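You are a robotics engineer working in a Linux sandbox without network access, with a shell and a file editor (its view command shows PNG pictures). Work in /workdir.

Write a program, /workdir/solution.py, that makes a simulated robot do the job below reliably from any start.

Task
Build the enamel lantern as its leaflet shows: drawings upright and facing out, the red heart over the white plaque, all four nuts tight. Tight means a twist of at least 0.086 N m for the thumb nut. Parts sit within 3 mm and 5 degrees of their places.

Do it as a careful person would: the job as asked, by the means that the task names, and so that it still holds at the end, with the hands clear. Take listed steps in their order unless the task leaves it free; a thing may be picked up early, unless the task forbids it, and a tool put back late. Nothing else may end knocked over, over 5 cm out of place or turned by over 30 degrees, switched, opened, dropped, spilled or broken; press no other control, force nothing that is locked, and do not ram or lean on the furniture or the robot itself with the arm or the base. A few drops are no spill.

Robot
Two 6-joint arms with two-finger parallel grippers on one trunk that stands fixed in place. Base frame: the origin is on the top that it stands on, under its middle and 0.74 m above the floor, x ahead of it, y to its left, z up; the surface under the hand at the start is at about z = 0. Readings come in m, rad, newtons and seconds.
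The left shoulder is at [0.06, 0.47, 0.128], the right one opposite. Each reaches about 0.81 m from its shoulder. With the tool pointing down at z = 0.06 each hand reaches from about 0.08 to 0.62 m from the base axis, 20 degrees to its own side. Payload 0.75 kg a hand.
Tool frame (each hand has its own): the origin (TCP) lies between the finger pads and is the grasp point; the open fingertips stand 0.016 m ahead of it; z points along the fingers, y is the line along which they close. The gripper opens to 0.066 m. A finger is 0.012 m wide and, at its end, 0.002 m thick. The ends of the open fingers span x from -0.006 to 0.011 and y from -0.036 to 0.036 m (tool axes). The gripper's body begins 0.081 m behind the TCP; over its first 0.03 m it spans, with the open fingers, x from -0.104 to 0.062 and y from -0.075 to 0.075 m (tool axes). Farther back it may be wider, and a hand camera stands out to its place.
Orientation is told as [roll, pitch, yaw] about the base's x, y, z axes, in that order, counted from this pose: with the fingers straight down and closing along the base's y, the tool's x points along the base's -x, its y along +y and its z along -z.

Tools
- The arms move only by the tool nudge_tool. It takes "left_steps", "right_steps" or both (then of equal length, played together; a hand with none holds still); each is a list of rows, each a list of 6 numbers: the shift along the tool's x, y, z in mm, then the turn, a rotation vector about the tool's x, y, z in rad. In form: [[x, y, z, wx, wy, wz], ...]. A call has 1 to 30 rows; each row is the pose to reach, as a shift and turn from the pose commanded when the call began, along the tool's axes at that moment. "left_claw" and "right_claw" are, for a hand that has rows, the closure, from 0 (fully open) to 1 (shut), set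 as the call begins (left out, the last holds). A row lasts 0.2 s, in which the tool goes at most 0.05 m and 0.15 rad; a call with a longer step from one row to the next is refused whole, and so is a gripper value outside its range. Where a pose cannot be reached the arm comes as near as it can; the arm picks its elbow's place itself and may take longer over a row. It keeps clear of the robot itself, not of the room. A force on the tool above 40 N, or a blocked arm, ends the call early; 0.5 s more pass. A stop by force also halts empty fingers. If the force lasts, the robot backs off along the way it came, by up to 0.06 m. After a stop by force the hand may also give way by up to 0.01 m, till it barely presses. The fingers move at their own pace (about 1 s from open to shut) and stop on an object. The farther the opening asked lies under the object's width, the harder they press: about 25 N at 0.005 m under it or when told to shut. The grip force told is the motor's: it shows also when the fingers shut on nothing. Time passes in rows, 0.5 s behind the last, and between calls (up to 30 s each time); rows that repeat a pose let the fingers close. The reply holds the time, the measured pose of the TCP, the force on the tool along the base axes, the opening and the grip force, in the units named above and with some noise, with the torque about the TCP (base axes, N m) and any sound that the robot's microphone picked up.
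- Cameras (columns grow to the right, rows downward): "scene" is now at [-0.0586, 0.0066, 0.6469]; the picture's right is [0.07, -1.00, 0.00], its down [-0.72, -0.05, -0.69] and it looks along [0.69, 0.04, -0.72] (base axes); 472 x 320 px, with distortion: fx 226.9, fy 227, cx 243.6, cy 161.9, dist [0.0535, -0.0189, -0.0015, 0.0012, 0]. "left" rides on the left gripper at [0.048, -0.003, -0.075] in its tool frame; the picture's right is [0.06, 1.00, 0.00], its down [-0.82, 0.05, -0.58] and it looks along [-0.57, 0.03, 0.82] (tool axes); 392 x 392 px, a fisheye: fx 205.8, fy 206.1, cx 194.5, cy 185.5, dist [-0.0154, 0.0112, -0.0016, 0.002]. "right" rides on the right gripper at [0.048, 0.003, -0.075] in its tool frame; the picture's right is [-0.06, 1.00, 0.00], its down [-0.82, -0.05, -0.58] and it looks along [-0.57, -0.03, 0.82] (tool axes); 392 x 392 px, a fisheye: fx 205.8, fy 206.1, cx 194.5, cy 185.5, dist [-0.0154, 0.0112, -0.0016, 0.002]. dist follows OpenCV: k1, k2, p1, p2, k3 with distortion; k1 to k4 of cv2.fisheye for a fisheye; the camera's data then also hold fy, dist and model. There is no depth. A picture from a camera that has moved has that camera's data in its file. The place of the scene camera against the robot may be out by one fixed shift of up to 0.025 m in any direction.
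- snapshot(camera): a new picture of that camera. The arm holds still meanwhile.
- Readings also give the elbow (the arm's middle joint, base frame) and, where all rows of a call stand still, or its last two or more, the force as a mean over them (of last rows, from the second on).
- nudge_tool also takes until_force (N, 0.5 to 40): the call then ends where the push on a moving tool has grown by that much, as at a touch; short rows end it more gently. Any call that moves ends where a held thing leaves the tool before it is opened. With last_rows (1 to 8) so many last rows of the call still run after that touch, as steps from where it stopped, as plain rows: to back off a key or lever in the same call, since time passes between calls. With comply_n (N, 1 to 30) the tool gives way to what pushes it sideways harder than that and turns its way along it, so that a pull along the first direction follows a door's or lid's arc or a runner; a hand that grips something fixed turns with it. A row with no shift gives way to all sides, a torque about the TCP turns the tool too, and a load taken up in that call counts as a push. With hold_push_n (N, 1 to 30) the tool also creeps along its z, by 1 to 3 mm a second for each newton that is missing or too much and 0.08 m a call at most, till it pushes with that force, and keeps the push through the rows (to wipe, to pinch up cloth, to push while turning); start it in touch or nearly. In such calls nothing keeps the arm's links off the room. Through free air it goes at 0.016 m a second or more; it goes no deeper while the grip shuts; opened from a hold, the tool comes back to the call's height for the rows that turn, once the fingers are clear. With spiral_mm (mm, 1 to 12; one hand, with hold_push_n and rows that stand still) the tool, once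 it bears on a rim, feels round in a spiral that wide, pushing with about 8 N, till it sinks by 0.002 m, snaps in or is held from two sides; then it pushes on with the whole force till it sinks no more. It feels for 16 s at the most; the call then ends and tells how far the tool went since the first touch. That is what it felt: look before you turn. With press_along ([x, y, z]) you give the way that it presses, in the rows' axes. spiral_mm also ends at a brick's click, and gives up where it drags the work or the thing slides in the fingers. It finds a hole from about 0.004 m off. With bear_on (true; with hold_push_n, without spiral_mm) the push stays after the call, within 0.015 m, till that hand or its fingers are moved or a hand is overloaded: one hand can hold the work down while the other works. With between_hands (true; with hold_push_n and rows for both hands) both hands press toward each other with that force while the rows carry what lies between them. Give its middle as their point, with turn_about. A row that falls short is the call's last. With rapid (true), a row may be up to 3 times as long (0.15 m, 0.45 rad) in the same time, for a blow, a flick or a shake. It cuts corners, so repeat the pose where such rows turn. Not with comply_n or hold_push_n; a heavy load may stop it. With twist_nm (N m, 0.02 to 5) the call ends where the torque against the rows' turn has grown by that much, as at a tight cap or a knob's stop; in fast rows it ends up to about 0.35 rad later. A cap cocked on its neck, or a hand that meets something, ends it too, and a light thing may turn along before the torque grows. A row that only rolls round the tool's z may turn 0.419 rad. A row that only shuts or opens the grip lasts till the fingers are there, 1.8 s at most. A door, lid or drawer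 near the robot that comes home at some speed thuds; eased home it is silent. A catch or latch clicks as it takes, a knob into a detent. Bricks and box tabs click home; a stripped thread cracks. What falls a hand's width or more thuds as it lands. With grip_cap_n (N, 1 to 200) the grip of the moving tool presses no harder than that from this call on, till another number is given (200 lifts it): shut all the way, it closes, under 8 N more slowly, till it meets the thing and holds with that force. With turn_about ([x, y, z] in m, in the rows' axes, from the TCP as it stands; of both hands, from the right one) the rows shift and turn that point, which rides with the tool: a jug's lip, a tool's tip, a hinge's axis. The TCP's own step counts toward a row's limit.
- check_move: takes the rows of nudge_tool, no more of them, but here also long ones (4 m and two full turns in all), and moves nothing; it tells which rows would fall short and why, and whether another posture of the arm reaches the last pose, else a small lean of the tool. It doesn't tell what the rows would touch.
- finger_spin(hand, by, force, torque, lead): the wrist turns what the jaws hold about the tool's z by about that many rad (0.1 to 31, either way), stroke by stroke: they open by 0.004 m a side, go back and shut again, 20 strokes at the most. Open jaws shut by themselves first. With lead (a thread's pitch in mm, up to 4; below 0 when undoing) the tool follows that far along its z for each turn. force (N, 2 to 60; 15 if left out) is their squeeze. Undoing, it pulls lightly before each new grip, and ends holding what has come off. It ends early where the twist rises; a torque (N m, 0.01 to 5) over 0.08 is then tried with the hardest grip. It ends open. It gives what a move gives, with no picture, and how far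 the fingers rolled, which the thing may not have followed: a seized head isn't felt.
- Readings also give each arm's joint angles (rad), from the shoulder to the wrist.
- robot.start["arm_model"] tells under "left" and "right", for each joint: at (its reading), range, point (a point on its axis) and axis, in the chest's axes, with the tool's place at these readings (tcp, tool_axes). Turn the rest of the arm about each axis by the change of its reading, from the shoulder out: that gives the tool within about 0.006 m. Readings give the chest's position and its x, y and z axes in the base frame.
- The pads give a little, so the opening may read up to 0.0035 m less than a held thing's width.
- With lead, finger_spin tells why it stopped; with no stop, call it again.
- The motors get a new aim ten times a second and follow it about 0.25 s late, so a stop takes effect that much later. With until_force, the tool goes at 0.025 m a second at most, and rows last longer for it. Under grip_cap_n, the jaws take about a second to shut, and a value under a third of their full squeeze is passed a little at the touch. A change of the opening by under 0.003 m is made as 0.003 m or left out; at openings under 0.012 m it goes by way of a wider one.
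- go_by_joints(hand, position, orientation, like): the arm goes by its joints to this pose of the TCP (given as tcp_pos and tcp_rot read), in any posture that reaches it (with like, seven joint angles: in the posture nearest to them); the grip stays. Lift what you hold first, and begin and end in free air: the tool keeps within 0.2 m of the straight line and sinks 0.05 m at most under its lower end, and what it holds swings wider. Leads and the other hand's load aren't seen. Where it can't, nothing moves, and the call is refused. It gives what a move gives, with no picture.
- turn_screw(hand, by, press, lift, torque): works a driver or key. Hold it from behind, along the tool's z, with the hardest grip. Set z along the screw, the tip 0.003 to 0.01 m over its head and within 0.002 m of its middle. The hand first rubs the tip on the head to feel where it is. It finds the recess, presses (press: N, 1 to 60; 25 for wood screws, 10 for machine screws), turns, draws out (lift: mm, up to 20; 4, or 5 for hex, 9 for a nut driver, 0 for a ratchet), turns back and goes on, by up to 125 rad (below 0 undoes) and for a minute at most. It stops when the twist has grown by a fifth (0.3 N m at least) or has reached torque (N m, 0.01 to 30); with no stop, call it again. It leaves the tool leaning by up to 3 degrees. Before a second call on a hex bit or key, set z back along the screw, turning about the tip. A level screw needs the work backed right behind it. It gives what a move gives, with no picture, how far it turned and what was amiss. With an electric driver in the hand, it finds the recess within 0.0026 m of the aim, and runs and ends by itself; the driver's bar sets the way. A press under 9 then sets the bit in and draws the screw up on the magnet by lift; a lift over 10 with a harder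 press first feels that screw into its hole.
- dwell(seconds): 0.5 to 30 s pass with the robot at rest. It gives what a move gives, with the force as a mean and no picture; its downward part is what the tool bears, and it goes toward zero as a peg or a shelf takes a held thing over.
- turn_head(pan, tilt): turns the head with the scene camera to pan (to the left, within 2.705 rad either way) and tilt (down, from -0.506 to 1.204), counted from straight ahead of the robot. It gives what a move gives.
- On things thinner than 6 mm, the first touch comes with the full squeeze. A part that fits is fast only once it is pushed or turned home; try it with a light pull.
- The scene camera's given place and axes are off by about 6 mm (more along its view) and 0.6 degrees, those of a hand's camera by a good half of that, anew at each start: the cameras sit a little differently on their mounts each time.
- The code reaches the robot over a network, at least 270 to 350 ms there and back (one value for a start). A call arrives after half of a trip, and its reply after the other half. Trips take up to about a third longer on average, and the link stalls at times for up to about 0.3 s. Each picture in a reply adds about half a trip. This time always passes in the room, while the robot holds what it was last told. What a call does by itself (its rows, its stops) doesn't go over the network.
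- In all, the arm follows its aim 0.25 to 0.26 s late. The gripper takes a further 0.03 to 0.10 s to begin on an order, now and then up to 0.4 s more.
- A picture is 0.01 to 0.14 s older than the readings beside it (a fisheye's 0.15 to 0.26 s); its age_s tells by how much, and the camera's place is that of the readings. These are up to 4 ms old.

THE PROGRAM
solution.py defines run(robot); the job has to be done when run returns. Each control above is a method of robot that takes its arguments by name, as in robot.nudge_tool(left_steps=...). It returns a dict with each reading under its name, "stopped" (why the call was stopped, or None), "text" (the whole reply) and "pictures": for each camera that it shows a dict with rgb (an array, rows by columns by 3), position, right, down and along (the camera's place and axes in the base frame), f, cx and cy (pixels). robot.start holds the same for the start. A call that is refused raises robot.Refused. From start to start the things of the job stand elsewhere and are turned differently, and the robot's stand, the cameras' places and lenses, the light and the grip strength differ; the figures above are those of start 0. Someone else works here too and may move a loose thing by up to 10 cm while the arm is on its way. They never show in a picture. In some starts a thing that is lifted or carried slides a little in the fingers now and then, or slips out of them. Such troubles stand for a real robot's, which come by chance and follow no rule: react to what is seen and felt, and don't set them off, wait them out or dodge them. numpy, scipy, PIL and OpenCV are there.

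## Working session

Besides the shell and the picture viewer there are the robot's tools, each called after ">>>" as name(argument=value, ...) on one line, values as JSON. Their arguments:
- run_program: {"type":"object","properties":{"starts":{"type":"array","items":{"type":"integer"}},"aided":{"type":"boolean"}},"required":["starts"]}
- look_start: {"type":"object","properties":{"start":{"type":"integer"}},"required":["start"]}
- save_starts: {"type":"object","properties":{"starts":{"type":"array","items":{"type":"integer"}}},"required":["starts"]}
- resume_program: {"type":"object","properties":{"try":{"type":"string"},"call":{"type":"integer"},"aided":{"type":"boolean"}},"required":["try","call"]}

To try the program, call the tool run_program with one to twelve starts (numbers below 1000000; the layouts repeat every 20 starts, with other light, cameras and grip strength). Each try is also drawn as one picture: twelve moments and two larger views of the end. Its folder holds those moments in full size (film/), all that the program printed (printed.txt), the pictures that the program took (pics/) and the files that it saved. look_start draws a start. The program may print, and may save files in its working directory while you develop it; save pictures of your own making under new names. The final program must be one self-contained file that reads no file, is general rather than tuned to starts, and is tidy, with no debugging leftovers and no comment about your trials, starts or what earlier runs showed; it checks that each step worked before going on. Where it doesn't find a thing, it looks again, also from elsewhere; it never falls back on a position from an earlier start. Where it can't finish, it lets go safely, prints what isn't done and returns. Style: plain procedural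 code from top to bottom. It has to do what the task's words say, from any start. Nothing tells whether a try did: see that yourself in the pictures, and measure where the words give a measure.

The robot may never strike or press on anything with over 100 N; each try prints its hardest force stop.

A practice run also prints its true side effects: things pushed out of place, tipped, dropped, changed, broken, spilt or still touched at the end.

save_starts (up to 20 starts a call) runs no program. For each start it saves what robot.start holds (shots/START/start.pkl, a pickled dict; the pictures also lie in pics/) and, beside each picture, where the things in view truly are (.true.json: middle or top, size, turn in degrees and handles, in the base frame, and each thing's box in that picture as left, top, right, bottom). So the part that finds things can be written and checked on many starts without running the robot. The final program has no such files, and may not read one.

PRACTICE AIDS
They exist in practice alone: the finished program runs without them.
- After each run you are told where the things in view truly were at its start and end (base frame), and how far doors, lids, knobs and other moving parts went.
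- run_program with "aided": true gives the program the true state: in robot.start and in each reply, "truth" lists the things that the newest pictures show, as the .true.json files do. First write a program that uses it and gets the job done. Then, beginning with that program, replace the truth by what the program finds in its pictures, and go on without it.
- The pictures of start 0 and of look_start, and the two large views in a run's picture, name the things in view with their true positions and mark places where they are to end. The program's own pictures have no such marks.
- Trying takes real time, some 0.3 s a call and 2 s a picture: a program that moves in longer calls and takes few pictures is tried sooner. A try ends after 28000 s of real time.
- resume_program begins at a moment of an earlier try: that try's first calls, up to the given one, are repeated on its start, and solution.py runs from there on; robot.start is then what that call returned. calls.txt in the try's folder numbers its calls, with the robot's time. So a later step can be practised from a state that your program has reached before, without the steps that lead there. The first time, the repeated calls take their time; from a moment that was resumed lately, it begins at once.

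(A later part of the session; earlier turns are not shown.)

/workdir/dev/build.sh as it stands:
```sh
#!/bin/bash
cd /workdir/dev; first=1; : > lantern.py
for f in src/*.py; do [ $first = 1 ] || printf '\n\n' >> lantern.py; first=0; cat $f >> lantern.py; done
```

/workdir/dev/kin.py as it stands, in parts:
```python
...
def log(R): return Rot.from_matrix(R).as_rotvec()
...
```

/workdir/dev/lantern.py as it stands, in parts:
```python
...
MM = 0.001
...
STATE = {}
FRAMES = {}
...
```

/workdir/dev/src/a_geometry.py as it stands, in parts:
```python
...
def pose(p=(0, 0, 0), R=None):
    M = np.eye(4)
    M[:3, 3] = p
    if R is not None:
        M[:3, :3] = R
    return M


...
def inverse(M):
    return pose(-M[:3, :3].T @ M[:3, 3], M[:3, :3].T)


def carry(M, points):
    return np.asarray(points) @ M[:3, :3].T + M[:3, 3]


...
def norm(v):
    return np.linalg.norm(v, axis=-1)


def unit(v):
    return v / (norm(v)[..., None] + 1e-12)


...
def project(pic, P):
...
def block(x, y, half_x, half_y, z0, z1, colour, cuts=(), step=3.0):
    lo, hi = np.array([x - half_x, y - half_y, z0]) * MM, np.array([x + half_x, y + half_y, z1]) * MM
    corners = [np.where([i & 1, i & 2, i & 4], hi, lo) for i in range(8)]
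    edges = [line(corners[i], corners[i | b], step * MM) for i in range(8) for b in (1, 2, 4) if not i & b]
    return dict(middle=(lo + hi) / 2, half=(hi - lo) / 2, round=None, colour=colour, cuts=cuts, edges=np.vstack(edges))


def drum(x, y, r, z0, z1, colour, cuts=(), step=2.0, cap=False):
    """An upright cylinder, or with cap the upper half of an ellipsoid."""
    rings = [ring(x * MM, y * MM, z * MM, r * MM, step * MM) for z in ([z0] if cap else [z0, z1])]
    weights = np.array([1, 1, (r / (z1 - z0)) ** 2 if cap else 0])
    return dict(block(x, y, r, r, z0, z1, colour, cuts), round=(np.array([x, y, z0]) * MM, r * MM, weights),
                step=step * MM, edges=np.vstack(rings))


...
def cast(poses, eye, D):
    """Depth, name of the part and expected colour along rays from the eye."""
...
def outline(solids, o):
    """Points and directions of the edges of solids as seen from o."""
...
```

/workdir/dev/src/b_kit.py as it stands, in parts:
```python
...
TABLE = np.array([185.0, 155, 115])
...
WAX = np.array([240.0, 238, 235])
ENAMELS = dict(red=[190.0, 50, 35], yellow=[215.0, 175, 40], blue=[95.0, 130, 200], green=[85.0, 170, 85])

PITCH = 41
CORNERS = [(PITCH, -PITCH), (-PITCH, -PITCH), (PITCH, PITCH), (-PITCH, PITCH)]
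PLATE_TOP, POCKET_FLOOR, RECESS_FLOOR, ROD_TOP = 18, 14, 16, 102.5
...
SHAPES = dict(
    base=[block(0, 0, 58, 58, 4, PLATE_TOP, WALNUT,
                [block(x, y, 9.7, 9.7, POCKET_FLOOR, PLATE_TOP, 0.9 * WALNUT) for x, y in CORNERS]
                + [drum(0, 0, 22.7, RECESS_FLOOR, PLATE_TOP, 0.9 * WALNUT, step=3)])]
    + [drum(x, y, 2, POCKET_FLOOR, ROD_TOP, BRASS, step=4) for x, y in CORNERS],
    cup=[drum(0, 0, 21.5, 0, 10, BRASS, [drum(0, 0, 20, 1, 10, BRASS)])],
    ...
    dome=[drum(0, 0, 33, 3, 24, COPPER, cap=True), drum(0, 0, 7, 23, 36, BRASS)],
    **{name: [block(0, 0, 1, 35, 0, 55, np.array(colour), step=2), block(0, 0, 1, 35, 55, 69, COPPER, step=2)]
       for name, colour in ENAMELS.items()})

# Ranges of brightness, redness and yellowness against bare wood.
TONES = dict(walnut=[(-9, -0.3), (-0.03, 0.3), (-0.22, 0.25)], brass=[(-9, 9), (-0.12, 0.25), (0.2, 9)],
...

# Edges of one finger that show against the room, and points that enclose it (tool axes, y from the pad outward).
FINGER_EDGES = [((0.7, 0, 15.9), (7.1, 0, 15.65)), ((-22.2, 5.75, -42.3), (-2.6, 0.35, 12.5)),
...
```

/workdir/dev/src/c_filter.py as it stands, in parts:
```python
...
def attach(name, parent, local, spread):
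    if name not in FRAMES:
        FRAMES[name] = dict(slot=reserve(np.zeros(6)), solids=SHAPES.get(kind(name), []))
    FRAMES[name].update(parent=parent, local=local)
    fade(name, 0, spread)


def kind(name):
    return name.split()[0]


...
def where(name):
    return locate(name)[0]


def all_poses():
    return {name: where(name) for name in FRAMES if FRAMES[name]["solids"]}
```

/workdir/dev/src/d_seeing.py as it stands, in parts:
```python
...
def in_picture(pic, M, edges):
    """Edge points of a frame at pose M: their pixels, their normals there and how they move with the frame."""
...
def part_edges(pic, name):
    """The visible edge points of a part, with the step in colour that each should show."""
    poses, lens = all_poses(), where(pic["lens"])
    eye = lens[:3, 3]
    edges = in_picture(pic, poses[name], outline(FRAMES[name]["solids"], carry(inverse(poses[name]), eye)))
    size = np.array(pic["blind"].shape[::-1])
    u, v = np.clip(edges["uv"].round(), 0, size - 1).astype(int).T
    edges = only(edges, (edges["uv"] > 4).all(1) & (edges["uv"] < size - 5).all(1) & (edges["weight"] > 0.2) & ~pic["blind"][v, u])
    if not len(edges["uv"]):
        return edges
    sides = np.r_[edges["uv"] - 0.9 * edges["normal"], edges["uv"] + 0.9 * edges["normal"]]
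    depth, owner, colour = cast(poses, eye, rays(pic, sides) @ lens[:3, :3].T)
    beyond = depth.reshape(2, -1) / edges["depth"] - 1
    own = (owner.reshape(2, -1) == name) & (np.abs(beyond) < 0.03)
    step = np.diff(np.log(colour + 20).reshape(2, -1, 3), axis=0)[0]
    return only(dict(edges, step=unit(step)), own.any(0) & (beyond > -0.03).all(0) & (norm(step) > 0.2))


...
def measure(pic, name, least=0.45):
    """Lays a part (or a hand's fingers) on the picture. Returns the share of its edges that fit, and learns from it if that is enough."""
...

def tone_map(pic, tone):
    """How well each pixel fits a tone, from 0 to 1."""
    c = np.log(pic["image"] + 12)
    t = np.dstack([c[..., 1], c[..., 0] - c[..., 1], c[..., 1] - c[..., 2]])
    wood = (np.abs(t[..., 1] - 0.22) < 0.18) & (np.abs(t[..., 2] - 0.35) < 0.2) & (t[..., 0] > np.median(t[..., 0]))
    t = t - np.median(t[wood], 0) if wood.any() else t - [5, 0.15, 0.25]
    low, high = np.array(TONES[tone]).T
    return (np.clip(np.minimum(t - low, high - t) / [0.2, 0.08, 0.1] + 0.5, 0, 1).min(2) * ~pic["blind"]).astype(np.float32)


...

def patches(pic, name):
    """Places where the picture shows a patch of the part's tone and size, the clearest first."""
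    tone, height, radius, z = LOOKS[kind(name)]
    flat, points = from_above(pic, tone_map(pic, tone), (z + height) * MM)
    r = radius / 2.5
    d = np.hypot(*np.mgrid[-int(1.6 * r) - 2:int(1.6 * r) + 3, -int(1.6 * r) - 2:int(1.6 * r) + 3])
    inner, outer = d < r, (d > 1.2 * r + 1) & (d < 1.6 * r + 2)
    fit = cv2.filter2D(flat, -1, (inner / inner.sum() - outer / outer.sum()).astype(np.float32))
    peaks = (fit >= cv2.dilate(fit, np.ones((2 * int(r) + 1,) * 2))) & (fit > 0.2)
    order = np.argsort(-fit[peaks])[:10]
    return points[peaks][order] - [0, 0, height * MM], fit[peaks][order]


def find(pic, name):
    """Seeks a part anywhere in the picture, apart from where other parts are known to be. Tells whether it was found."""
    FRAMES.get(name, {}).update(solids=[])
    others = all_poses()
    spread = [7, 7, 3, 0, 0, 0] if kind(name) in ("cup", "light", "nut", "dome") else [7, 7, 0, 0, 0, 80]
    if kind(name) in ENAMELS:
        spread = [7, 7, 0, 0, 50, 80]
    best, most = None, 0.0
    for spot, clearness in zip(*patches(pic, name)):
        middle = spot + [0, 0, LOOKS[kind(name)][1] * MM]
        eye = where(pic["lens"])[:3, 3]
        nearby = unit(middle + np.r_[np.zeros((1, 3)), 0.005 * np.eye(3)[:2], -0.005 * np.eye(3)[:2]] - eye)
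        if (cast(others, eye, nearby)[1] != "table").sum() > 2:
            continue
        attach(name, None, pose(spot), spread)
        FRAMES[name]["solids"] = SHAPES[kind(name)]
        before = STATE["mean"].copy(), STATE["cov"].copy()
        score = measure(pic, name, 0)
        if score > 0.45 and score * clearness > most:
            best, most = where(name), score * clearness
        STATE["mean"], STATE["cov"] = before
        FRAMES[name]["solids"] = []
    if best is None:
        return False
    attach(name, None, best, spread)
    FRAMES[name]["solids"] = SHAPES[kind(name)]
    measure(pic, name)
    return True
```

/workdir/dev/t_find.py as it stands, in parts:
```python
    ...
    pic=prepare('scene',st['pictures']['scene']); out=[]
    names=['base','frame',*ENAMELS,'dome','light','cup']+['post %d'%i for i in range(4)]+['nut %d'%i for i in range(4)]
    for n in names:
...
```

View /workdir/tmp/a.png

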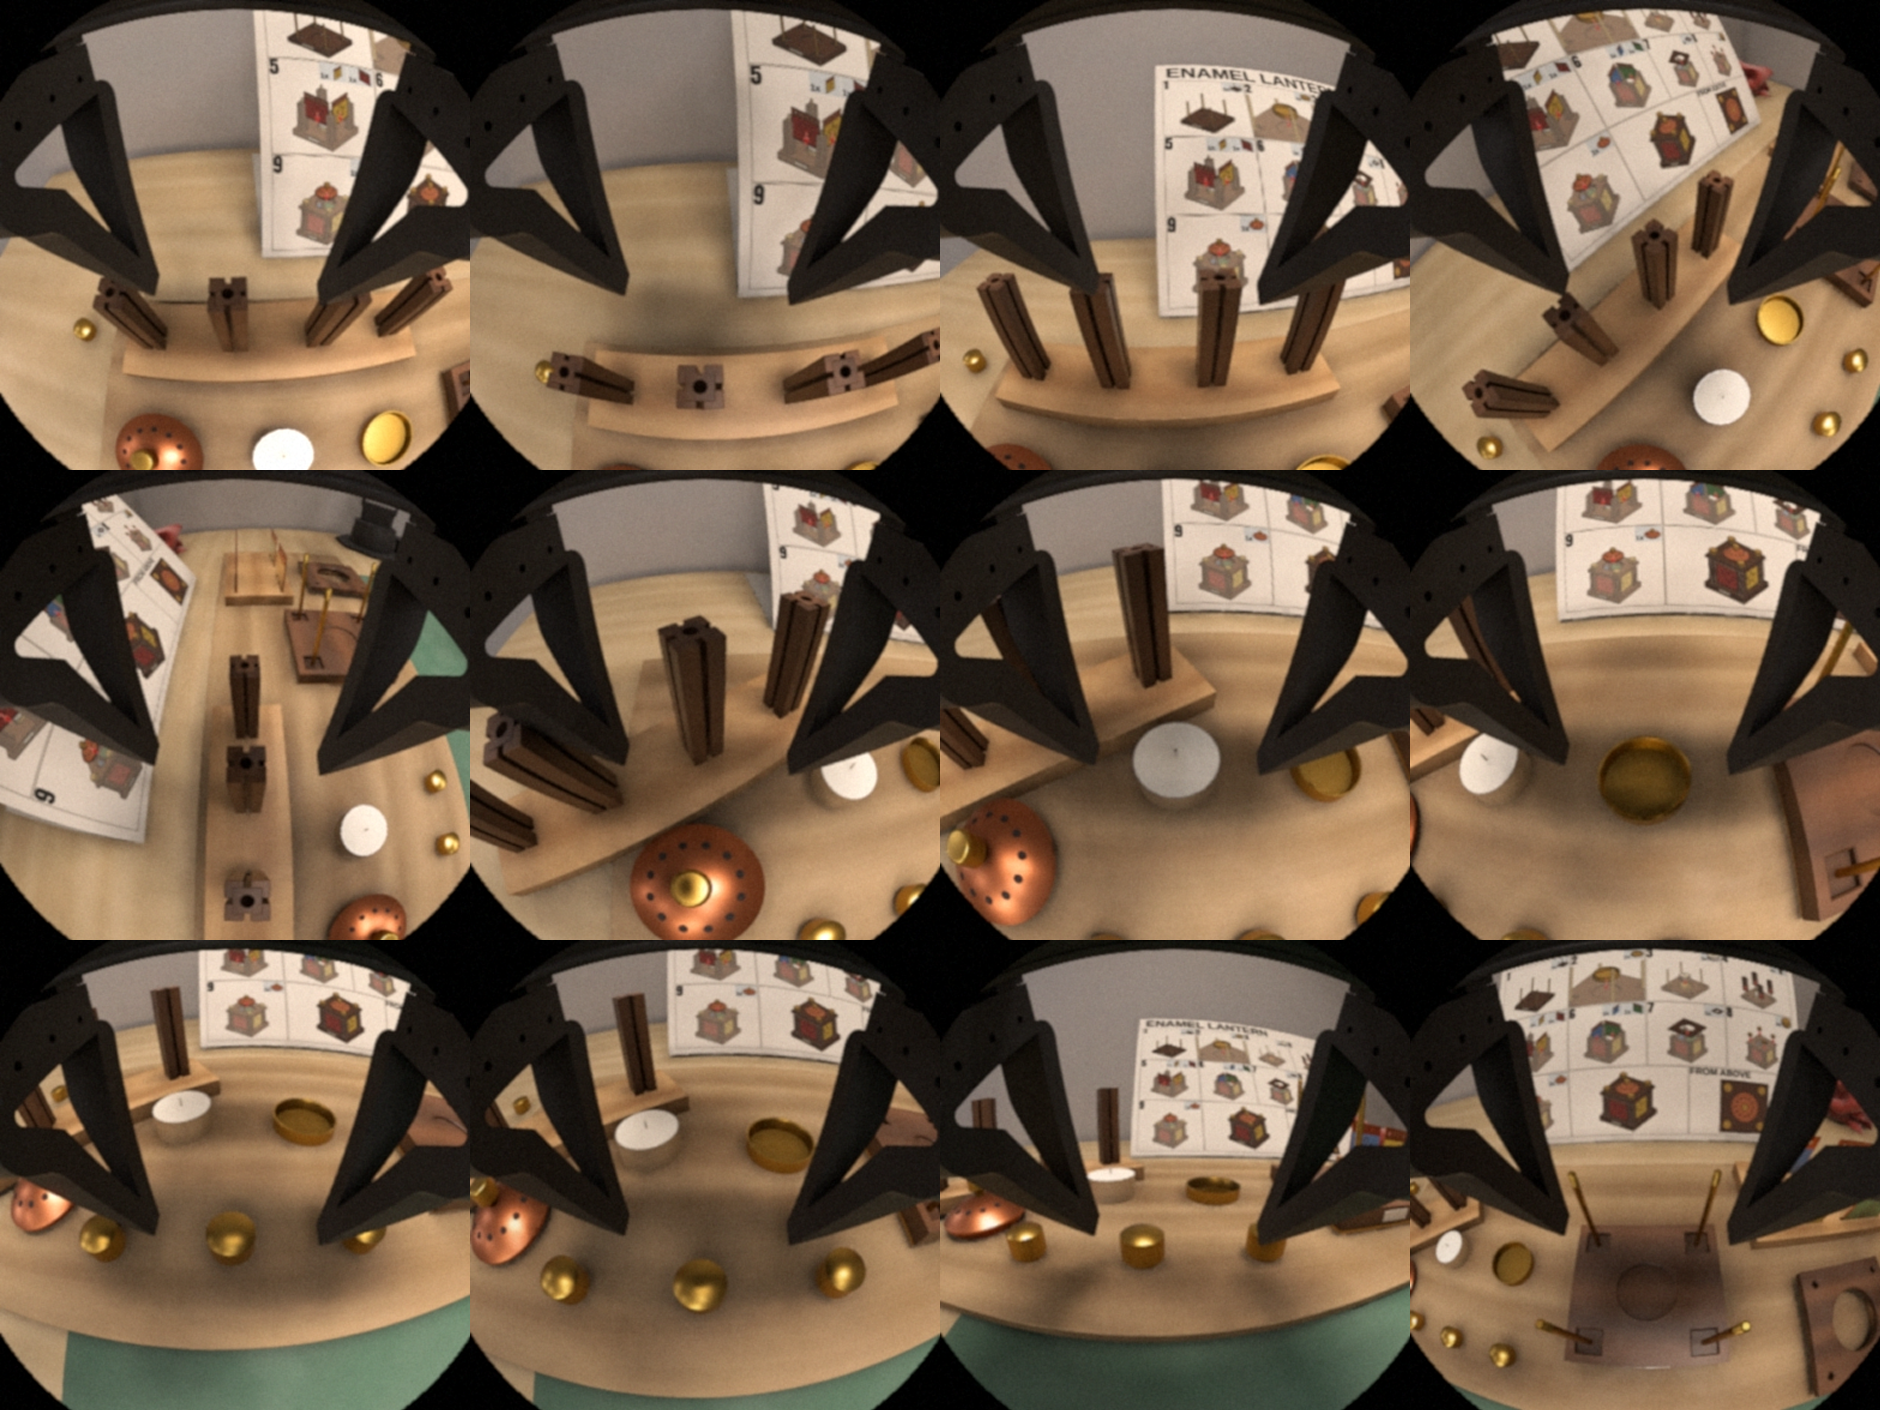

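View /workdir/tmp/b.png

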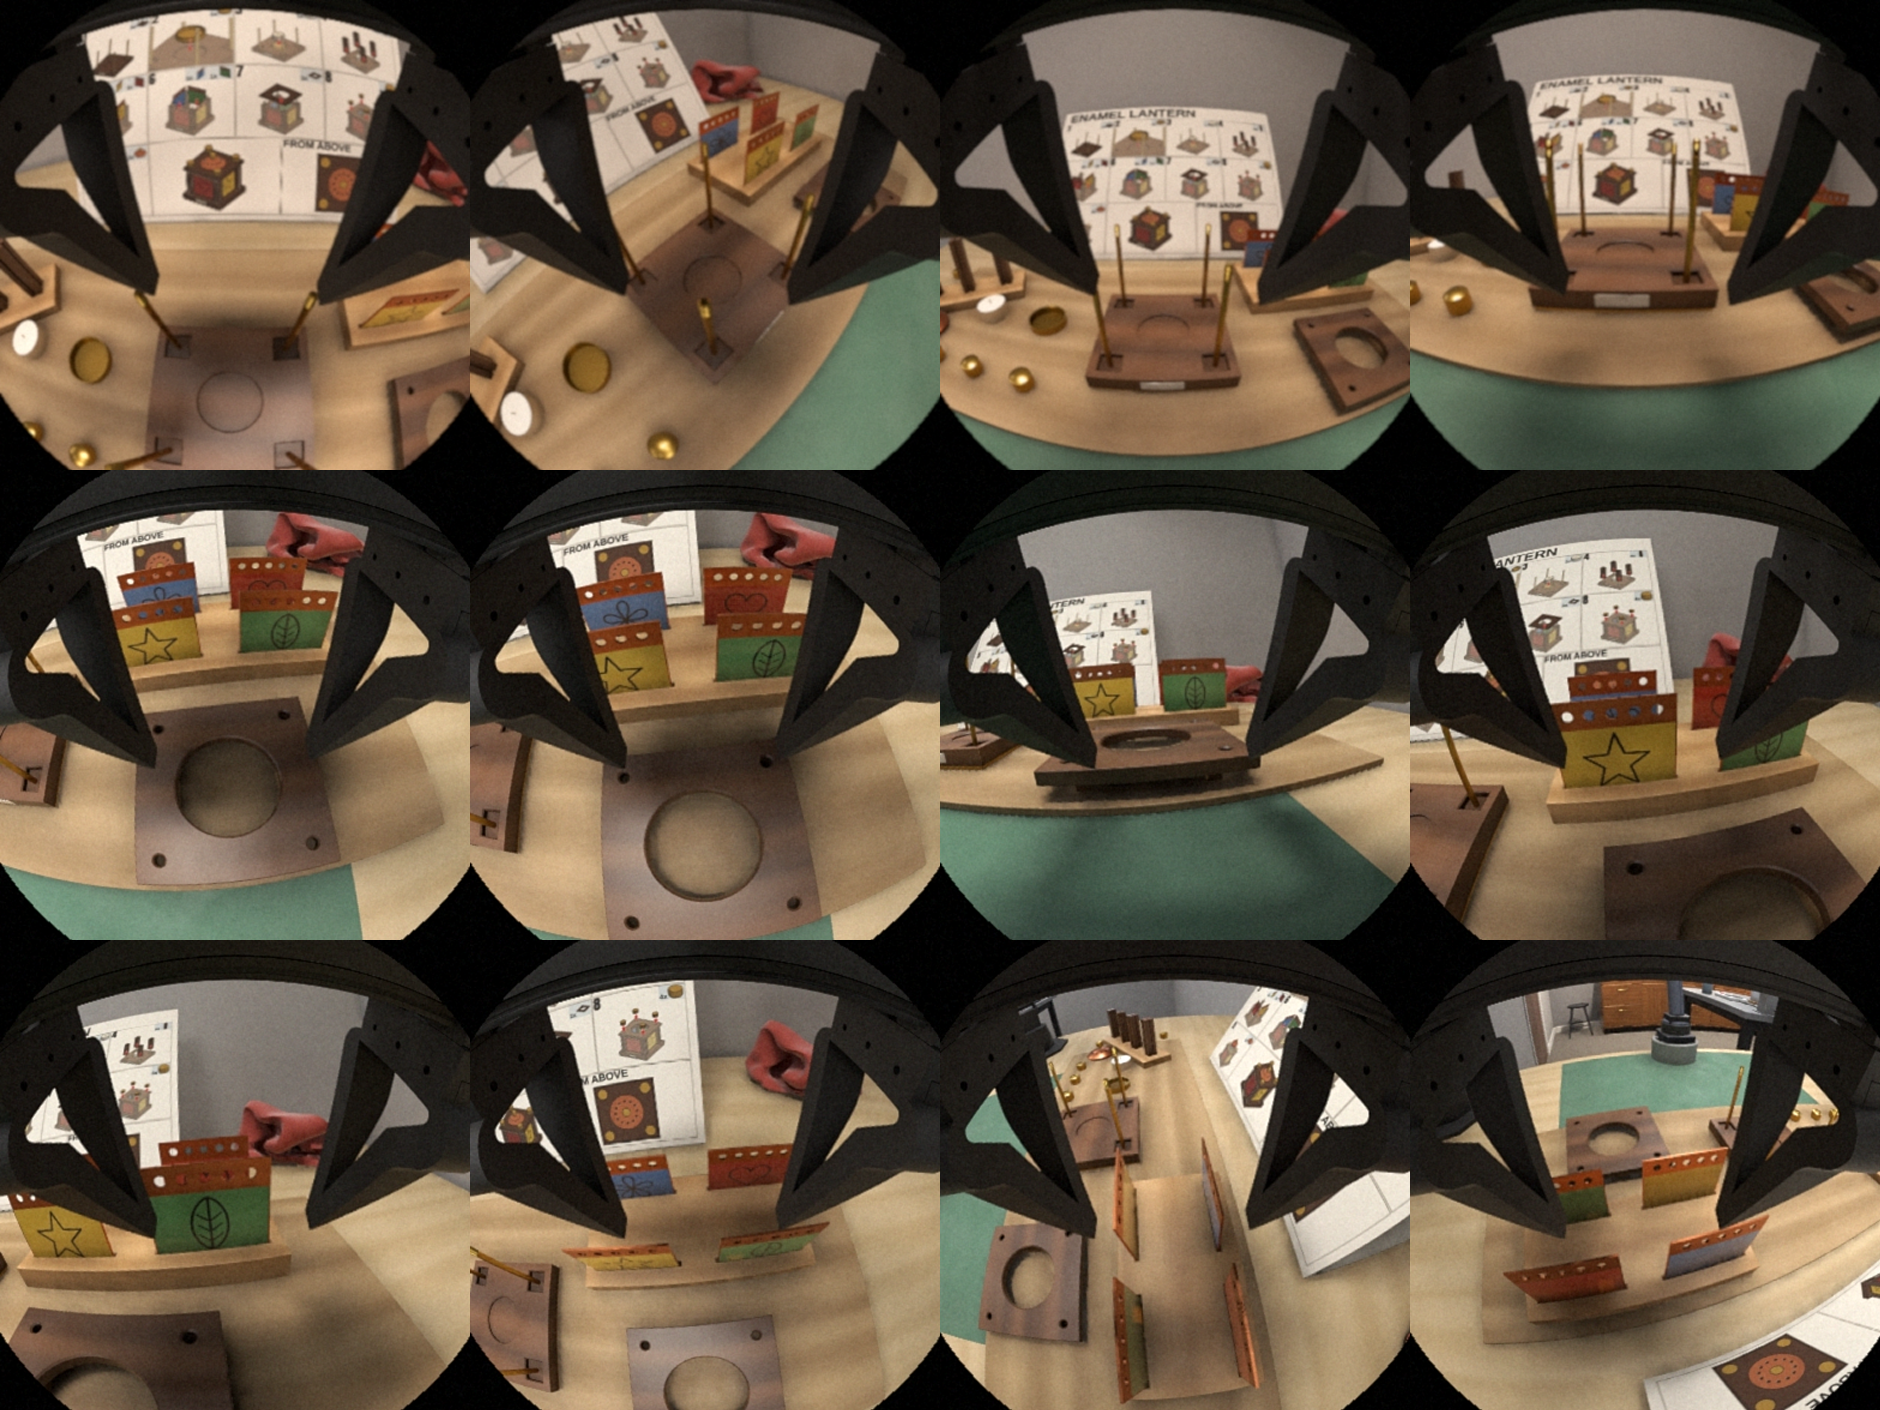

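```bash
cd /workdir; cat dev/lib0.py; cat dev/vis0.py; cat dev/kin.py; python - <<'E'
import pickle
L=pickle.load(open('runs/004_start0/log.pkl','rb'))
print([l[0] for l in L][:12]); print([type(x) for x in L[0]], [type(x) for x in L[1]])
st=pickle.load(open('shots/0/start.pkl','rb')); print(st['arm_model']['left']); print({k:v for k,v in st['pictures']['left'].items() if k!='rgb'})
r=[l for l in L if l[0]!='snap'][3][-1]; print(r['text'])
E
```

```text
import numpy as np, pickle, os
from scipy.spatial.transform import Rotation as Rot
R0=np.diag([-1.,1,-1])
def rpy(r,p,y): return Rot.from_euler('xyz',[r,p,y]).as_matrix()@R0
class Bot:
    def __init__(s,robot):
        s.robot=robot; st=robot.start; s.last=st; s.log=[]
        s.cmd={h:(np.array(st[h+'_tcp_pos']),rpy(*st[h+'_tcp_rot'])) for h in('left','right')}
    def go(s,h,p,R,step=0.04,hold=0,**kw):
        p0,Ra=s.cmd[h]; d=Ra.T@(np.array(p)-p0); w=Rot.from_matrix(Ra.T@R).as_rotvec()
        n=int(max(np.linalg.norm(d)/step,np.linalg.norm(w)/0.12))+1
        rows=[list(d*1000*(i+1)/n)+list(w*(i+1)/n) for i in range(n)]
        rows+= [rows[-1]]*hold
        r=s.robot.nudge_tool(**{h+'_steps':rows},**kw)
        s.cmd[h]=(np.array(p),R); s.last=r
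        print('go',h,np.round(p,4),'got',r[h+'_tcp_pos'],r[h+'_tcp_rot'],'F',r[h+'_wrist_force'],'open',r[h+'_opening'],r['stopped'],[ (k,r[k]) for k in r if 'reach' in k or 'sound' in k])
        s.log.append(('go',h,s.cmd[h],r))
        return r
    def snap(s,c,tag=''):
        r=s.robot.snapshot(camera=c); s.log.append(('snap',c,tag,r)); return r
    def save(s): pickle.dump(s.log,open('log.pkl','wb'))
import numpy as np, cv2, pickle
from kin import *
def T(R=np.eye(3),p=(0,0,0)):
    M=np.eye(4); M[:3,:3]=R; M[:3,3]=p; return M
def inv(M): return T(M[:3,:3].T,-M[:3,:3].T@M[:3,3])
def ap(M,P): return P@M[:3,:3].T+M[:3,3]
def Rz(a): return rot([0,0,a])
def campose(pic):
    u,_,v=np.linalg.svd(np.array([pic['right'],pic['down'],pic['along']]).T); return T(u@v,pic['position'])
def proj(pic,Pc):
    x,y,z=Pc[...,0],Pc[...,1],Pc[...,2]; k=pic['dist']
    if pic['model']=='fisheye':
        r=np.hypot(x,y)+1e-12; t=np.arctan2(r,z); t2=t*t
        s=t*(1+t2*(k[0]+t2*(k[1]+t2*(k[2]+t2*k[3]))))/r
        a,b=x*s,y*s
    else:
        x,y=x/z,y/z; r2=x*x+y*y; s=1+r2*(k[0]+r2*(k[1]+r2*k[4]))
        a=x*s+2*k[2]*x*y+k[3]*(r2+2*x*x); b=y*s+k[2]*(r2+2*y*y)+2*k[3]*x*y
    return np.stack([pic['f']*a+pic['cx'],pic['fy']*b+pic['cy']],-1)
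def rays(pic,uv):
    uv=np.asarray(uv,float).reshape(-1,1,2); K=np.array([[pic['f'],0,pic['cx']],[0,pic['fy'],pic['cy']],[0,0,1]])
    if pic['model']=='fisheye':
        a=(uv[:,0]-K[:2,2])/[K[0,0],K[1,1]]; d=np.linalg.norm(a,axis=1)+1e-12; t=d.copy(); k=pic['dist']
        for i in range(6):
            t2=t*t; t=d/(1+t2*(k[0]+t2*(k[1]+t2*(k[2]+t2*k[3]))))
        return np.c_[a/d[:,None]*np.sin(t)[:,None],np.cos(t)]
    a=cv2.undistortPoints(uv,K,np.array(pic['dist']))[:,0]; a=np.c_[a,np.ones(len(a))]
    return a/np.linalg.norm(a,axis=1)[:,None]
def seg(a,b,step=0.004,trim=0.0015):
    a=np.array(a,float);b=np.array(b,float);L=np.linalg.norm(b-a);t=(b-a)/L
    return a+t*np.linspace(trim,L-trim,max(2,int(round(step if step>1 else L/step))))[:,None],t
def hits(solids,c,P):
    """solids: list of (kind, M, half)"""
    out=np.zeros(len(P),bool)
    for kind,M,h in solids:
        Mi=inv(M); o=ap(Mi,c); d=ap(Mi,P)-o; h=np.array(h)-0.0003
        d=np.where(abs(d)<1e-9,1e-9,d)
        a=(-h-o)/d; b=(h-o)/d; lo=np.minimum(a,b); hi=np.maximum(a,b)
        if kind=='cyl':
            A=d[:,0]**2+d[:,1]**2; B=o[0]*d[:,0]+o[1]*d[:,1]; C=o[0]**2+o[1]**2-h[0]**2; D=B*B-A*C
            s=np.sqrt(np.maximum(D,0)); lo[:,0]=np.where(D>0,(-B-s)/A,9); hi[:,0]=(-B+s)/A
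        out|=np.maximum(lo.max(1),0)<np.minimum(hi.min(1),1)
    return out
def profiles(img,uv,n,L,w=1):
    s=np.arange(-L-1,L+1.01,0.5); t=np.stack([-n[:,1],n[:,0]],1); acc=0
    for k in range(-w,w+1):
        q=(uv[:,None]+s[None,:,None]*n[:,None]+k*t[:,None]).astype(np.float32)
        acc=acc+cv2.remap(img,q[...,0],q[...,1],cv2.INTER_LINEAR,borderMode=cv2.BORDER_REPLICATE)
    acc/=2*w+1
    return s[1:-1],acc[:,2:]-acc[:,:-2],acc[:,1:-1]
def prep(rgb): return cv2.GaussianBlur(rgb.astype(np.float32),(0,0),0.6)
def peaks(img,uv,n,L,K=3):
    s,g,c=profiles(img,uv,n,L); m=np.linalg.norm(g,axis=2)
    a,b,d=m[:,:-2],m[:,1:-1],m[:,2:]; ok=(b>=a)&(b>d)
    off=s[1:-1]+0.25*(a-d)/np.minimum(a-2*b+d,-1e-6)
    st=np.where(ok,b,0); i=np.argsort(-st,1)[:,:K]; r=np.arange(len(uv))[:,None]
    return off[r,i],st[r,i],np.sign(g.sum(2)[:,1:-1][r,i])
def fingermask(rgb):
    g=cv2.GaussianBlur(rgb.astype(np.float32),(0,0),1.2); mx=g.max(2); mn=g.min(2)
    m=((mx<75)&(mx-mn<16)).astype(np.uint8); m=cv2.morphologyEx(m,cv2.MORPH_OPEN,np.ones((5,5)))
    n,l,st,_=cv2.connectedComponentsWithStats(m); m=np.isin(l,[i for i in range(1,n) if st[i,4]>1500]).astype(np.uint8)
    return cv2.dilate(m,np.ones((7,7)))>0
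def draw(pic,uv,f=3,col=(0,255,0),im=None):
    if im is None: im=cv2.resize((255*(pic['rgb']/255.)**0.75).astype(np.uint8),None,fx=f,fy=f,interpolation=cv2.INTER_CUBIC)
    for u in uv:
        if np.all(abs(u)<2000): cv2.circle(im,(int(((u[0]+.5)*f-.5)*16),int(((u[1]+.5)*f-.5)*16)),12,col,-1,cv2.LINE_AA,4)
    return im
import numpy as np
from scipy.spatial.transform import Rotation as Rot
R0=np.diag([-1.,1,-1])
def rpy(r,p,y): return Rot.from_euler('xyz',[r,p,y]).as_matrix()@R0
def rot(w): return Rot.from_rotvec(w).as_matrix()
def log(R): return Rot.from_matrix(R).as_rotvec()
IDX=[0,1,3,4,5,6]
class Arm:
    def __init__(s,st,h):
        m=st['arm_model'][h]; c=np.array([0,0,0.128])
        s.at=np.array(m['at'])[IDX]; s.pt=np.array(m['point'])[IDX]+c; s.ax=np.array(m['axis'])[IDX]; s.ax/=np.linalg.norm(s.ax,axis=1)[:,None]
        s.p=np.array(m['tcp'])+c; u,_,v=np.linalg.svd(np.array(m['tool_axes']).T); s.R=u@v
        s.rng=np.array(m['range'])[IDX]
    def fk(s,q):
        R=np.eye(3); t=np.zeros(3); A=[];P=[]
        for j in range(6):
            A.append(R@s.ax[j]); P.append(R@s.pt[j]+t)
            Q=rot(s.ax[j]*(q[j]-s.at[j])); t=t+R@(s.pt[j]-Q@s.pt[j]); R=R@Q
        p=R@s.p+t; A=np.array(A);P=np.array(P)
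        J=np.vstack([np.cross(A,p-P).T,A.T])
        return p,R@s.R,J,P
    def ik(s,p,R,q):
        q=np.array(q,float)
        for i in range(30):
            p1,R1,J,_=s.fk(q); e=np.r_[p-p1,log(R@R1.T)]
            d=np.linalg.solve(J.T@J+1e-6*np.eye(6),J.T@e); q+=d*min(1,0.3/max(abs(d).max(),1e-9))
            if abs(d).max()<1e-6: break
        return q
['go', 'go', 'snap', 'go', 'snap', 'go', 'snap', 'go', 'snap', 'go', 'snap', 'go']
[<class 'str'>, <class 'str'>, <class 'tuple'>, <class 'dict'>] [<class 'str'>, <class 'str'>, <class 'tuple'>, <class 'dict'>]
{'at': [0.63547, -0.15132, 0.0, 1.41948, -0.0014, 1.89194, 0.63355], 'range': [[-3.05433, 3.05433], [-1.81514, 1.22173], [0.0, 0.0], [0.03491, 3.10669], [-3.05433, 3.05433], [-1.8326, 2.19911], [-3.05433, 3.05433]], 'point': [[0.06, 0.47, -0.048], [0.06, 0.47, 0.0], [0.06, 0.47, 0.0], [0.071, 0.4619, 0.3056], [0.2246, 0.3486, 0.3652], [0.3015, 0.2919, 0.395], [0.3, 0.2932, 0.2902]], 'axis': [[0.0, 0.0, -1.0], [0.5935, 0.8048, 0.0], [0.0, 0.0, 0.0], [0.5935, 0.8048, 0.0], [-0.7683, 0.5666, -0.298], [0.5932, 0.8051, 0.0014], [0.0142, -0.0122, 0.9998]], 'slides': [False, False, False, False, False, False, False], 'tcp': [0.2987, 0.2944, 0.1953], 'tool_axes': [[-0.9999, 0.0005, 0.0134], [0.0007, 0.9999, 0.0121], [-0.0134, 0.0122, -0.9998]]}
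{'position': array([0.2506, 0.2898, 0.3999]), 'right': array([-0.0588,  0.9982,  0.012 ]), 'down': array([0.8243, 0.0418, 0.5646]), 'along': array([ 0.5631,  0.0431, -0.8253]), 'f': 205.8, 'cx': 194.5, 'cy': 185.5, 'fy': 206.1, 'dist': array([-0.0154,  0.0112, -0.0016,  0.002 ]), 'model': 'fisheye', 'age_s': 0.209}
time_s: 8.9
left_tcp_pos: [0.4218, 0.2153, 0.1101]
left_tcp_rot: [0.012, -0.489, 0.0]
left_wrist_force: [5.2, -3.3, -0.8]
left_ft_torque: [-0.02, 0.06, -0.02]
left_opening: 0.0659
left_grasp_force: 0.0
left_joint angles: [0.764, 0.14, 0.0, 1.878, -0.473, 0.824, 1.04]
left_elbow: [0.133, 0.4001, 0.4171]
right_tcp_pos: [0.2497, -0.25, 0.2507]
right_tcp_rot: [0.007, 0.0, 0.002]
right_wrist_force: [1.7, 2.3, 1.3]
right_ft_torque: [-0.07, 0.04, -0.05]
right_opening: 0.0659
right_grasp_force: 0.1
right_joint angles: [0.855, -0.229, 0.0, 1.744, 0.005, 1.621, 0.853]
right_elbow: [0.0527, -0.4781, 0.434]
left joints allow a turn about the tool's z of: [4.014, -1.92]
chest position: [-0.0001, 0.0001, 0.1279]
chest axes: [[1.0, 0.0, 0.0], [0.0, 1.0, 0.0], [0.0, 0.0, 1.0]]
head pan, tilt: [0.065, 0.808]
```

```bash
cd /workdir; python - <<'E'
import re
p='dev/src/b_kit.py'; s=open(p).read()
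a=s.index('# Ranges of brightness'); b=s.index('# Edges of one finger')
s=s[:a]+'''# For finding a part: its usual height over the table; the height and radius of the patch that it makes in a picture;
# how that patch differs from its surroundings in brightness, redness and yellowness.
LOOKS = dict(base=(6, 18, 55, (-0.35, 0.07, -0.05)), frame=(15, 8, 55, (-0.27, 0.1, -0.03)),
             post=(20, 38, 13, (-0.5, 0.07, 0.06)), cup=(6, 5, 21, (-0.34, 0.08, 0.4)),
             light=(6, 12, 19, (0.57, -0.14, -0.19)), nut=(4, 9, 11, (-0.11, 0.01, 0.2)),
             dome=(4, 12, 31, (-0.43, 0.25, 0.16)), red=(10, 30, 22, (-0.47, 0.26, 0.02)),
             blue=(10, 30, 22, (-0.26, -0.16, -0.24)), green=(10, 30, 22, (-0.14, -0.18, 0.04)),
             yellow=(10, 30, 22, (-0.04, -0.02, 0.21)))

'''+s[b:]
s=s.replace('''    + [drum(x, y, 2, POCKET_FLOOR''','''    + [block(-58, 0, 0.5, 17, 6.5, 15.5, WAX)] + [drum(x, y, 2, POCKET_FLOOR''')
s=s.replace('''    **{name: [block(0, 0, 1, 35''','''    stand=[block(0, 0, 30, 115, -14, 0, TABLE)],
    rack=[block(0, 0, 48, 95, -4, 13, TABLE)],
    **{name: [block(0, 0, 1, 35''')
open(p,'w').write(s)
p='dev/src/d_seeing.py'; s=open(p).read()
s=s.replace('''    edges = in_picture(pic, poses[name], outline(FRAMES[name]["solids"], carry(inverse(poses[name]), eye)))
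''','''    edges = outline(FRAMES[name]["solids"], carry(inverse(poses[name]), eye))
    if name in ENAMELS:
        edges = edges[carry(poses[name], edges[:, :3])[:, 2] > 0.026]
    edges = in_picture(pic, poses[name], edges)
''')
a=s.index('def tone_map')
s=s[:a]+'''def patches(pic, name):
    """Places where the picture, laid flat, shows a patch like the part's, the clearest first."""
    z, height, radius, contrast = LOOKS[kind(name)]
    x, y = np.mgrid[0.0:0.58:0.0025, -0.5:0.55:0.0025]
    points = np.dstack([x, y, (z + height) * MM + 0 * x])
    uv = project(pic, carry(inverse(where(pic["lens"])), points)).astype(np.float32)
    c = np.log(pic["image"] + 12)
    layers = np.dstack([c[..., 1], c[..., 0] - c[..., 1], c[..., 1] - c[..., 2], np.ones_like(c[..., 0])])
    flat = cv2.remap(layers * ~pic["blind"][..., None], uv[..., 0], uv[..., 1], cv2.INTER_LINEAR)
    n = int((1.5 * radius + 6) / 2.5)
    d = 2.5 * np.hypot(*np.mgrid[-n:n + 1, -n:n + 1])
    inner, outer = [cv2.filter2D(flat, -1, zone / zone.sum()) for zone in (d < radius, (d > 1.15 * radius + 3) & (d <= 2.5 * n))]
    seen = (inner / (inner[..., 3:] + 1e-6) - outer / (outer[..., 3:] + 1e-6))[..., :3] / [0.1, 0.035, 0.04]
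    wanted = np.array(contrast) / [0.1, 0.035, 0.04]
    amount = seen @ wanted / (wanted @ wanted)
    fit = np.minimum(amount, 0.8 + 0.2 * amount) - 0.8 * norm(seen - amount[..., None] * wanted) / norm(wanted)
    fit = np.where((inner[..., 3] > 0.7) & (outer[..., 3] > 0.5), fit, 0)
    peaks = (fit >= cv2.dilate(fit, np.ones((n, n)))) & (fit > 0.2)
    order = np.argsort(-fit[peaks])[:10]
    return points[peaks][order] - [0, 0, height * MM], fit[peaks][order]


def place_part(name, M, spread):
    attach(name, None, M, spread)
    FRAMES[name]["solids"] = SHAPES[kind(name)]


def find(pic, name):
    """Seeks a part anywhere in the picture, apart from where other parts are known to be. Tells whether it was found."""
    FRAMES.get(name, {}).update(solids=[])
    others = {other: M for other, M in all_poses().items() if other in PARTS}
    eye = where(pic["lens"])[:3, 3]
    spread = [7, 7, 3, 0, 0, 0] if kind(name) in ROUND else [7, 7, 0, 0, 50 * (name in ENAMELS), 80]
    best, most = None, 0.0
    for spot, clearness in zip(*patches(pic, name)):
        middle = spot + [0, 0, LOOKS[kind(name)][1] * MM]
        nearby = unit(middle + np.r_[np.zeros((1, 3)), 0.005 * np.eye(3)[:2], -0.005 * np.eye(3)[:2]] - eye)
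        if clearness < most or (cast(others, eye, nearby)[1] != "table").sum() > 2:
            continue
        place_part(name, pose(spot), spread)
        before = STATE["mean"].copy(), STATE["cov"].copy()
        score = measure(pic, name, 0)
        if score > 0.35 and score * clearness > most:
            best, most = where(name), score * clearness
        STATE["mean"], STATE["cov"] = before
        FRAMES[name]["solids"] = []
    if best is None:
        return False
    place_part(name, best, spread)
    measure(pic, name, 0.35)
    return True
'''
open(p,'w').write(s)
p='dev/src/b_kit.py'; s=open(p).read()
s=s.replace('''
PITCH = 41''','''
POSTS = ["post %d" % i for i in range(1, 5)]
NUTS = ["nut %d" % i for i in range(1, 5)]
PARTS = ["base", "frame", *ENAMELS, "dome", "light", "cup", *POSTS, *NUTS]
ROUND = ("cup", "light", "nut", "dome")

PITCH = 41''')
open(p,'w').write(s)
p='dev/t_find.py'; s=open(p).read()
s=s.replace("names=['base','frame',*ENAMELS,'dome','light','cup']+['post %d'%i for i in range(4)]+['nut %d'%i for i in range(4)]","names=PARTS")
open(p,'w').write(s)
E
bash dev/build.sh; time python dev/t_find.py "range(20)"
```

```text
0 2.8s [90. 91.] nut 4 NOT FOUND ba 5/0.58 fr 5/0.70 re 3/0.69 ye 11/0.77 bl 7/0.62 gr 8/0.66 do 6/0.46 li 4/0.69 cu 6/0.64 po 6/0.61 po 7/0.54 po 6/0.49 po 6/0.52 nu 4/0.76 nu 4/0.71 nu 4/0.71
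1 2.4s [91. 91.] ba 25/0.55 fr 26/0.67 re 25/0.68 ye 30/0.73 bl 28/0.64 gr 29/0.65 do 26/0.57 li 24/0.70 cu 26/0.62 po 27/0.74 po 26/0.58 po 27/0.60 po 26/0.49 nu 24/0.73 nu 24/0.75 nu 25/0.73 nu 299/0.37
2 3.3s [91. 90.] ba 14/0.54 fr 15/0.62 re 23/0.54 ye 12/0.72 bl 13/0.64 gr 13/0.70 do 13/0.52 li 16/0.71 cu 13/0.59 po 11/0.67 po 13/0.51 po 11/0.52 po 14/0.47 nu 15/0.73 nu 59/0.66 nu 15/0.69 nu 15/0.71
3 3.0s [91. 88.] nut 4 NOT FOUND ba 11/0.54 fr 13/0.62 re 5/0.56 ye 17/0.76 bl 17/0.77 gr 16/0.65 do 16/0.53 li 10/0.69 cu 13/0.59 po 13/0.78 po 12/0.63 po 12/0.48 po 13/0.56 nu 136/0.78 nu 12/0.74 nu 12/0.70
4 3.3s [86. 94.] post 4 NOT FOUND ba 9/0.54 fr 9/0.60 re 5/0.53 ye 12/0.71 bl 13/0.68 gr 12/0.67 do 8/0.56 li 9/0.72 cu 10/0.54 po 10/0.73 po 9/0.54 po 9/0.56 nu 94/0.64 nu 8/0.71 nu 8/0.68 nu 309/0.39
5 3.7s [93. 82.] ba 20/0.53 fr 22/0.58 re 21/0.62 ye 25/0.73 bl 25/0.74 gr 25/0.66 do 21/0.49 li 20/0.72 cu 21/0.64 po 20/0.57 po 20/0.54 po 21/0.59 po 23/0.38 nu 20/0.73 nu 20/0.71 nu 20/0.70 nu 195/0.71
6 2.7s [95. 87.] ba 2/0.62 fr 4/0.71 re 3/0.71 ye 8/0.76 bl 7/0.69 gr 7/0.71 do 6/0.58 li 4/0.71 cu 3/0.67 po 4/0.76 po 3/0.59 po 4/0.61 po 3/0.50 nu 3/0.79 nu 3/0.79 nu 3/0.77 nu 109/0.75
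7 2.9s [89. 83.] ba 21/0.63 fr 22/0.74 re 23/0.71 ye 20/0.71 bl 20/0.75 gr 21/0.65 do 16/0.53 li 25/0.69 cu 21/0.67 po 15/0.53 po 20/0.53 po 21/0.44 po 21/0.57 nu 22/0.77 nu 23/0.75 nu 22/0.75 nu 87/0.71
8 3.4s [90. 91.] ba 20/0.60 fr 20/0.68 re 25/0.66 ye 16/0.75 bl 17/0.69 gr 18/0.72 do 21/0.60 li 24/0.76 cu 21/0.68 po 20/0.70 po 20/0.52 po 7/0.40 po 33/0.42 nu 22/0.79 nu 104/0.74 nu 22/0.75 nu 23/0.78
9 4.3s [93. 95.] ba 14/0.50 fr 14/0.52 re 13/0.50 ye 282/0.50 bl 20/0.64 gr 254/0.50 do 22/0.54 li 12/0.72 cu 15/0.57 po 15/0.52 po 16/0.51 po 14/0.47 po 15/0.53 nu 37/0.73 nu 14/0.72 nu 14/0.67 nu 14/0.67
10 3.7s [93. 86.] ba 14/0.58 fr 13/0.66 re 18/0.56 ye 13/0.68 bl 13/0.70 gr 13/0.66 do 18/0.51 li 15/0.71 cu 15/0.64 po 15/0.65 po 15/0.57 po 16/0.52 po 16/0.56 nu 14/0.73 nu 56/0.73 nu 16/0.76 nu 14/0.69
11 2.6s [91. 90.] nut 4 NOT FOUND ba 23/0.54 fr 23/0.67 re 26/0.66 ye 19/0.72 bl 21/0.66 gr 22/0.64 do 17/0.55 li 26/0.70 cu 22/0.60 po 22/0.75 po 21/0.67 po 22/0.48 po 23/0.55 nu 145/0.75 nu 23/0.75 nu 23/0.73
12 3.6s [92. 91.] ba 19/0.56 fr 20/0.65 re 25/0.54 ye 16/0.68 bl 15/0.66 gr 17/0.66 do 16/0.60 li 22/0.75 cu 18/0.61 po 19/0.58 po 18/0.51 po 19/0.46 po 19/0.49 nu 21/0.76 nu 20/0.73 nu 53/0.72 nu 21/0.69
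13 4.3s [91. 92.] ba 11/0.53 fr 13/0.56 re 175/0.65 ye 14/0.68 bl 14/0.70 gr 15/0.66 do 11/0.52 li 12/0.75 cu 11/0.62 po 11/0.52 po 12/0.54 po 12/0.54 po 11/0.53 nu 11/0.71 nu 12/0.70 nu 11/0.68 nu 118/0.74
14 2.9s [92. 87.] ba 24/0.55 fr 25/0.58 re 11/0.57 ye 29/0.80 bl 31/0.76 gr 27/0.72 do 24/0.56 li 24/0.67 cu 24/0.61 po 26/0.67 po 26/0.52 po 25/0.48 po 26/0.48 nu 248/0.71 nu 24/0.75 nu 23/0.72 nu 215/0.38
15 3.7s [94. 92.] ba 8/0.57 fr 8/0.63 re 14/0.52 ye 10/0.65 bl 12/0.67 gr 9/0.63 do 7/0.58 li 5/0.72 cu 8/0.64 po 6/0.70 po 6/0.50 po 9/0.48 po 12/0.36 nu 7/0.73 nu 6/0.75 nu 7/0.72 nu 128/0.76
16 3.0s [89. 83.] ba 16/0.55 fr 16/0.63 re 6/0.55 ye 19/0.76 bl 19/0.72 gr 18/0.67 do 15/0.52 li 16/0.69 cu 16/0.63 po 18/0.58 po 17/0.53 po 18/0.49 po 17/0.54 nu 16/0.69 nu 16/0.78 nu 74/0.72 nu 313/0.38
17 2.7s [93. 88.] ba 21/0.55 fr 20/0.64 re 38/0.55 ye 18/0.79 bl 19/0.72 gr 19/0.69 do 22/0.57 li 23/0.68 cu 21/0.59 po 21/0.72 po 21/0.69 po 22/0.56 po 22/0.47 nu 22/0.78 nu 21/0.78 nu 159/0.75 nu 22/0.73
18 3.6s [92. 92.] ba 15/0.56 fr 17/0.65 re 18/0.59 ye 16/0.73 bl 16/0.71 gr 17/0.66 do 9/0.52 li 16/0.72 cu 14/0.62 po 15/0.56 po 14/0.57 po 13/0.49 po 13/0.51 nu 16/0.76 nu 212/0.79 nu 14/0.73 nu 14/0.66
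19 2.8s [83. 89.] ba 9/0.62 fr 8/0.71 re 14/0.57 ye 13/0.73 bl 12/0.66 gr 11/0.68 do 13/0.55 li 6/0.69 cu 10/0.62 po 10/0.74 po 10/0.64 po 11/0.56 po 11/0.55 nu 7/0.83 nu 8/0.76 nu 8/0.77 nu 133/0.79
real	1m6.983s
user	1m48.605s
sys	0m1.589s
```

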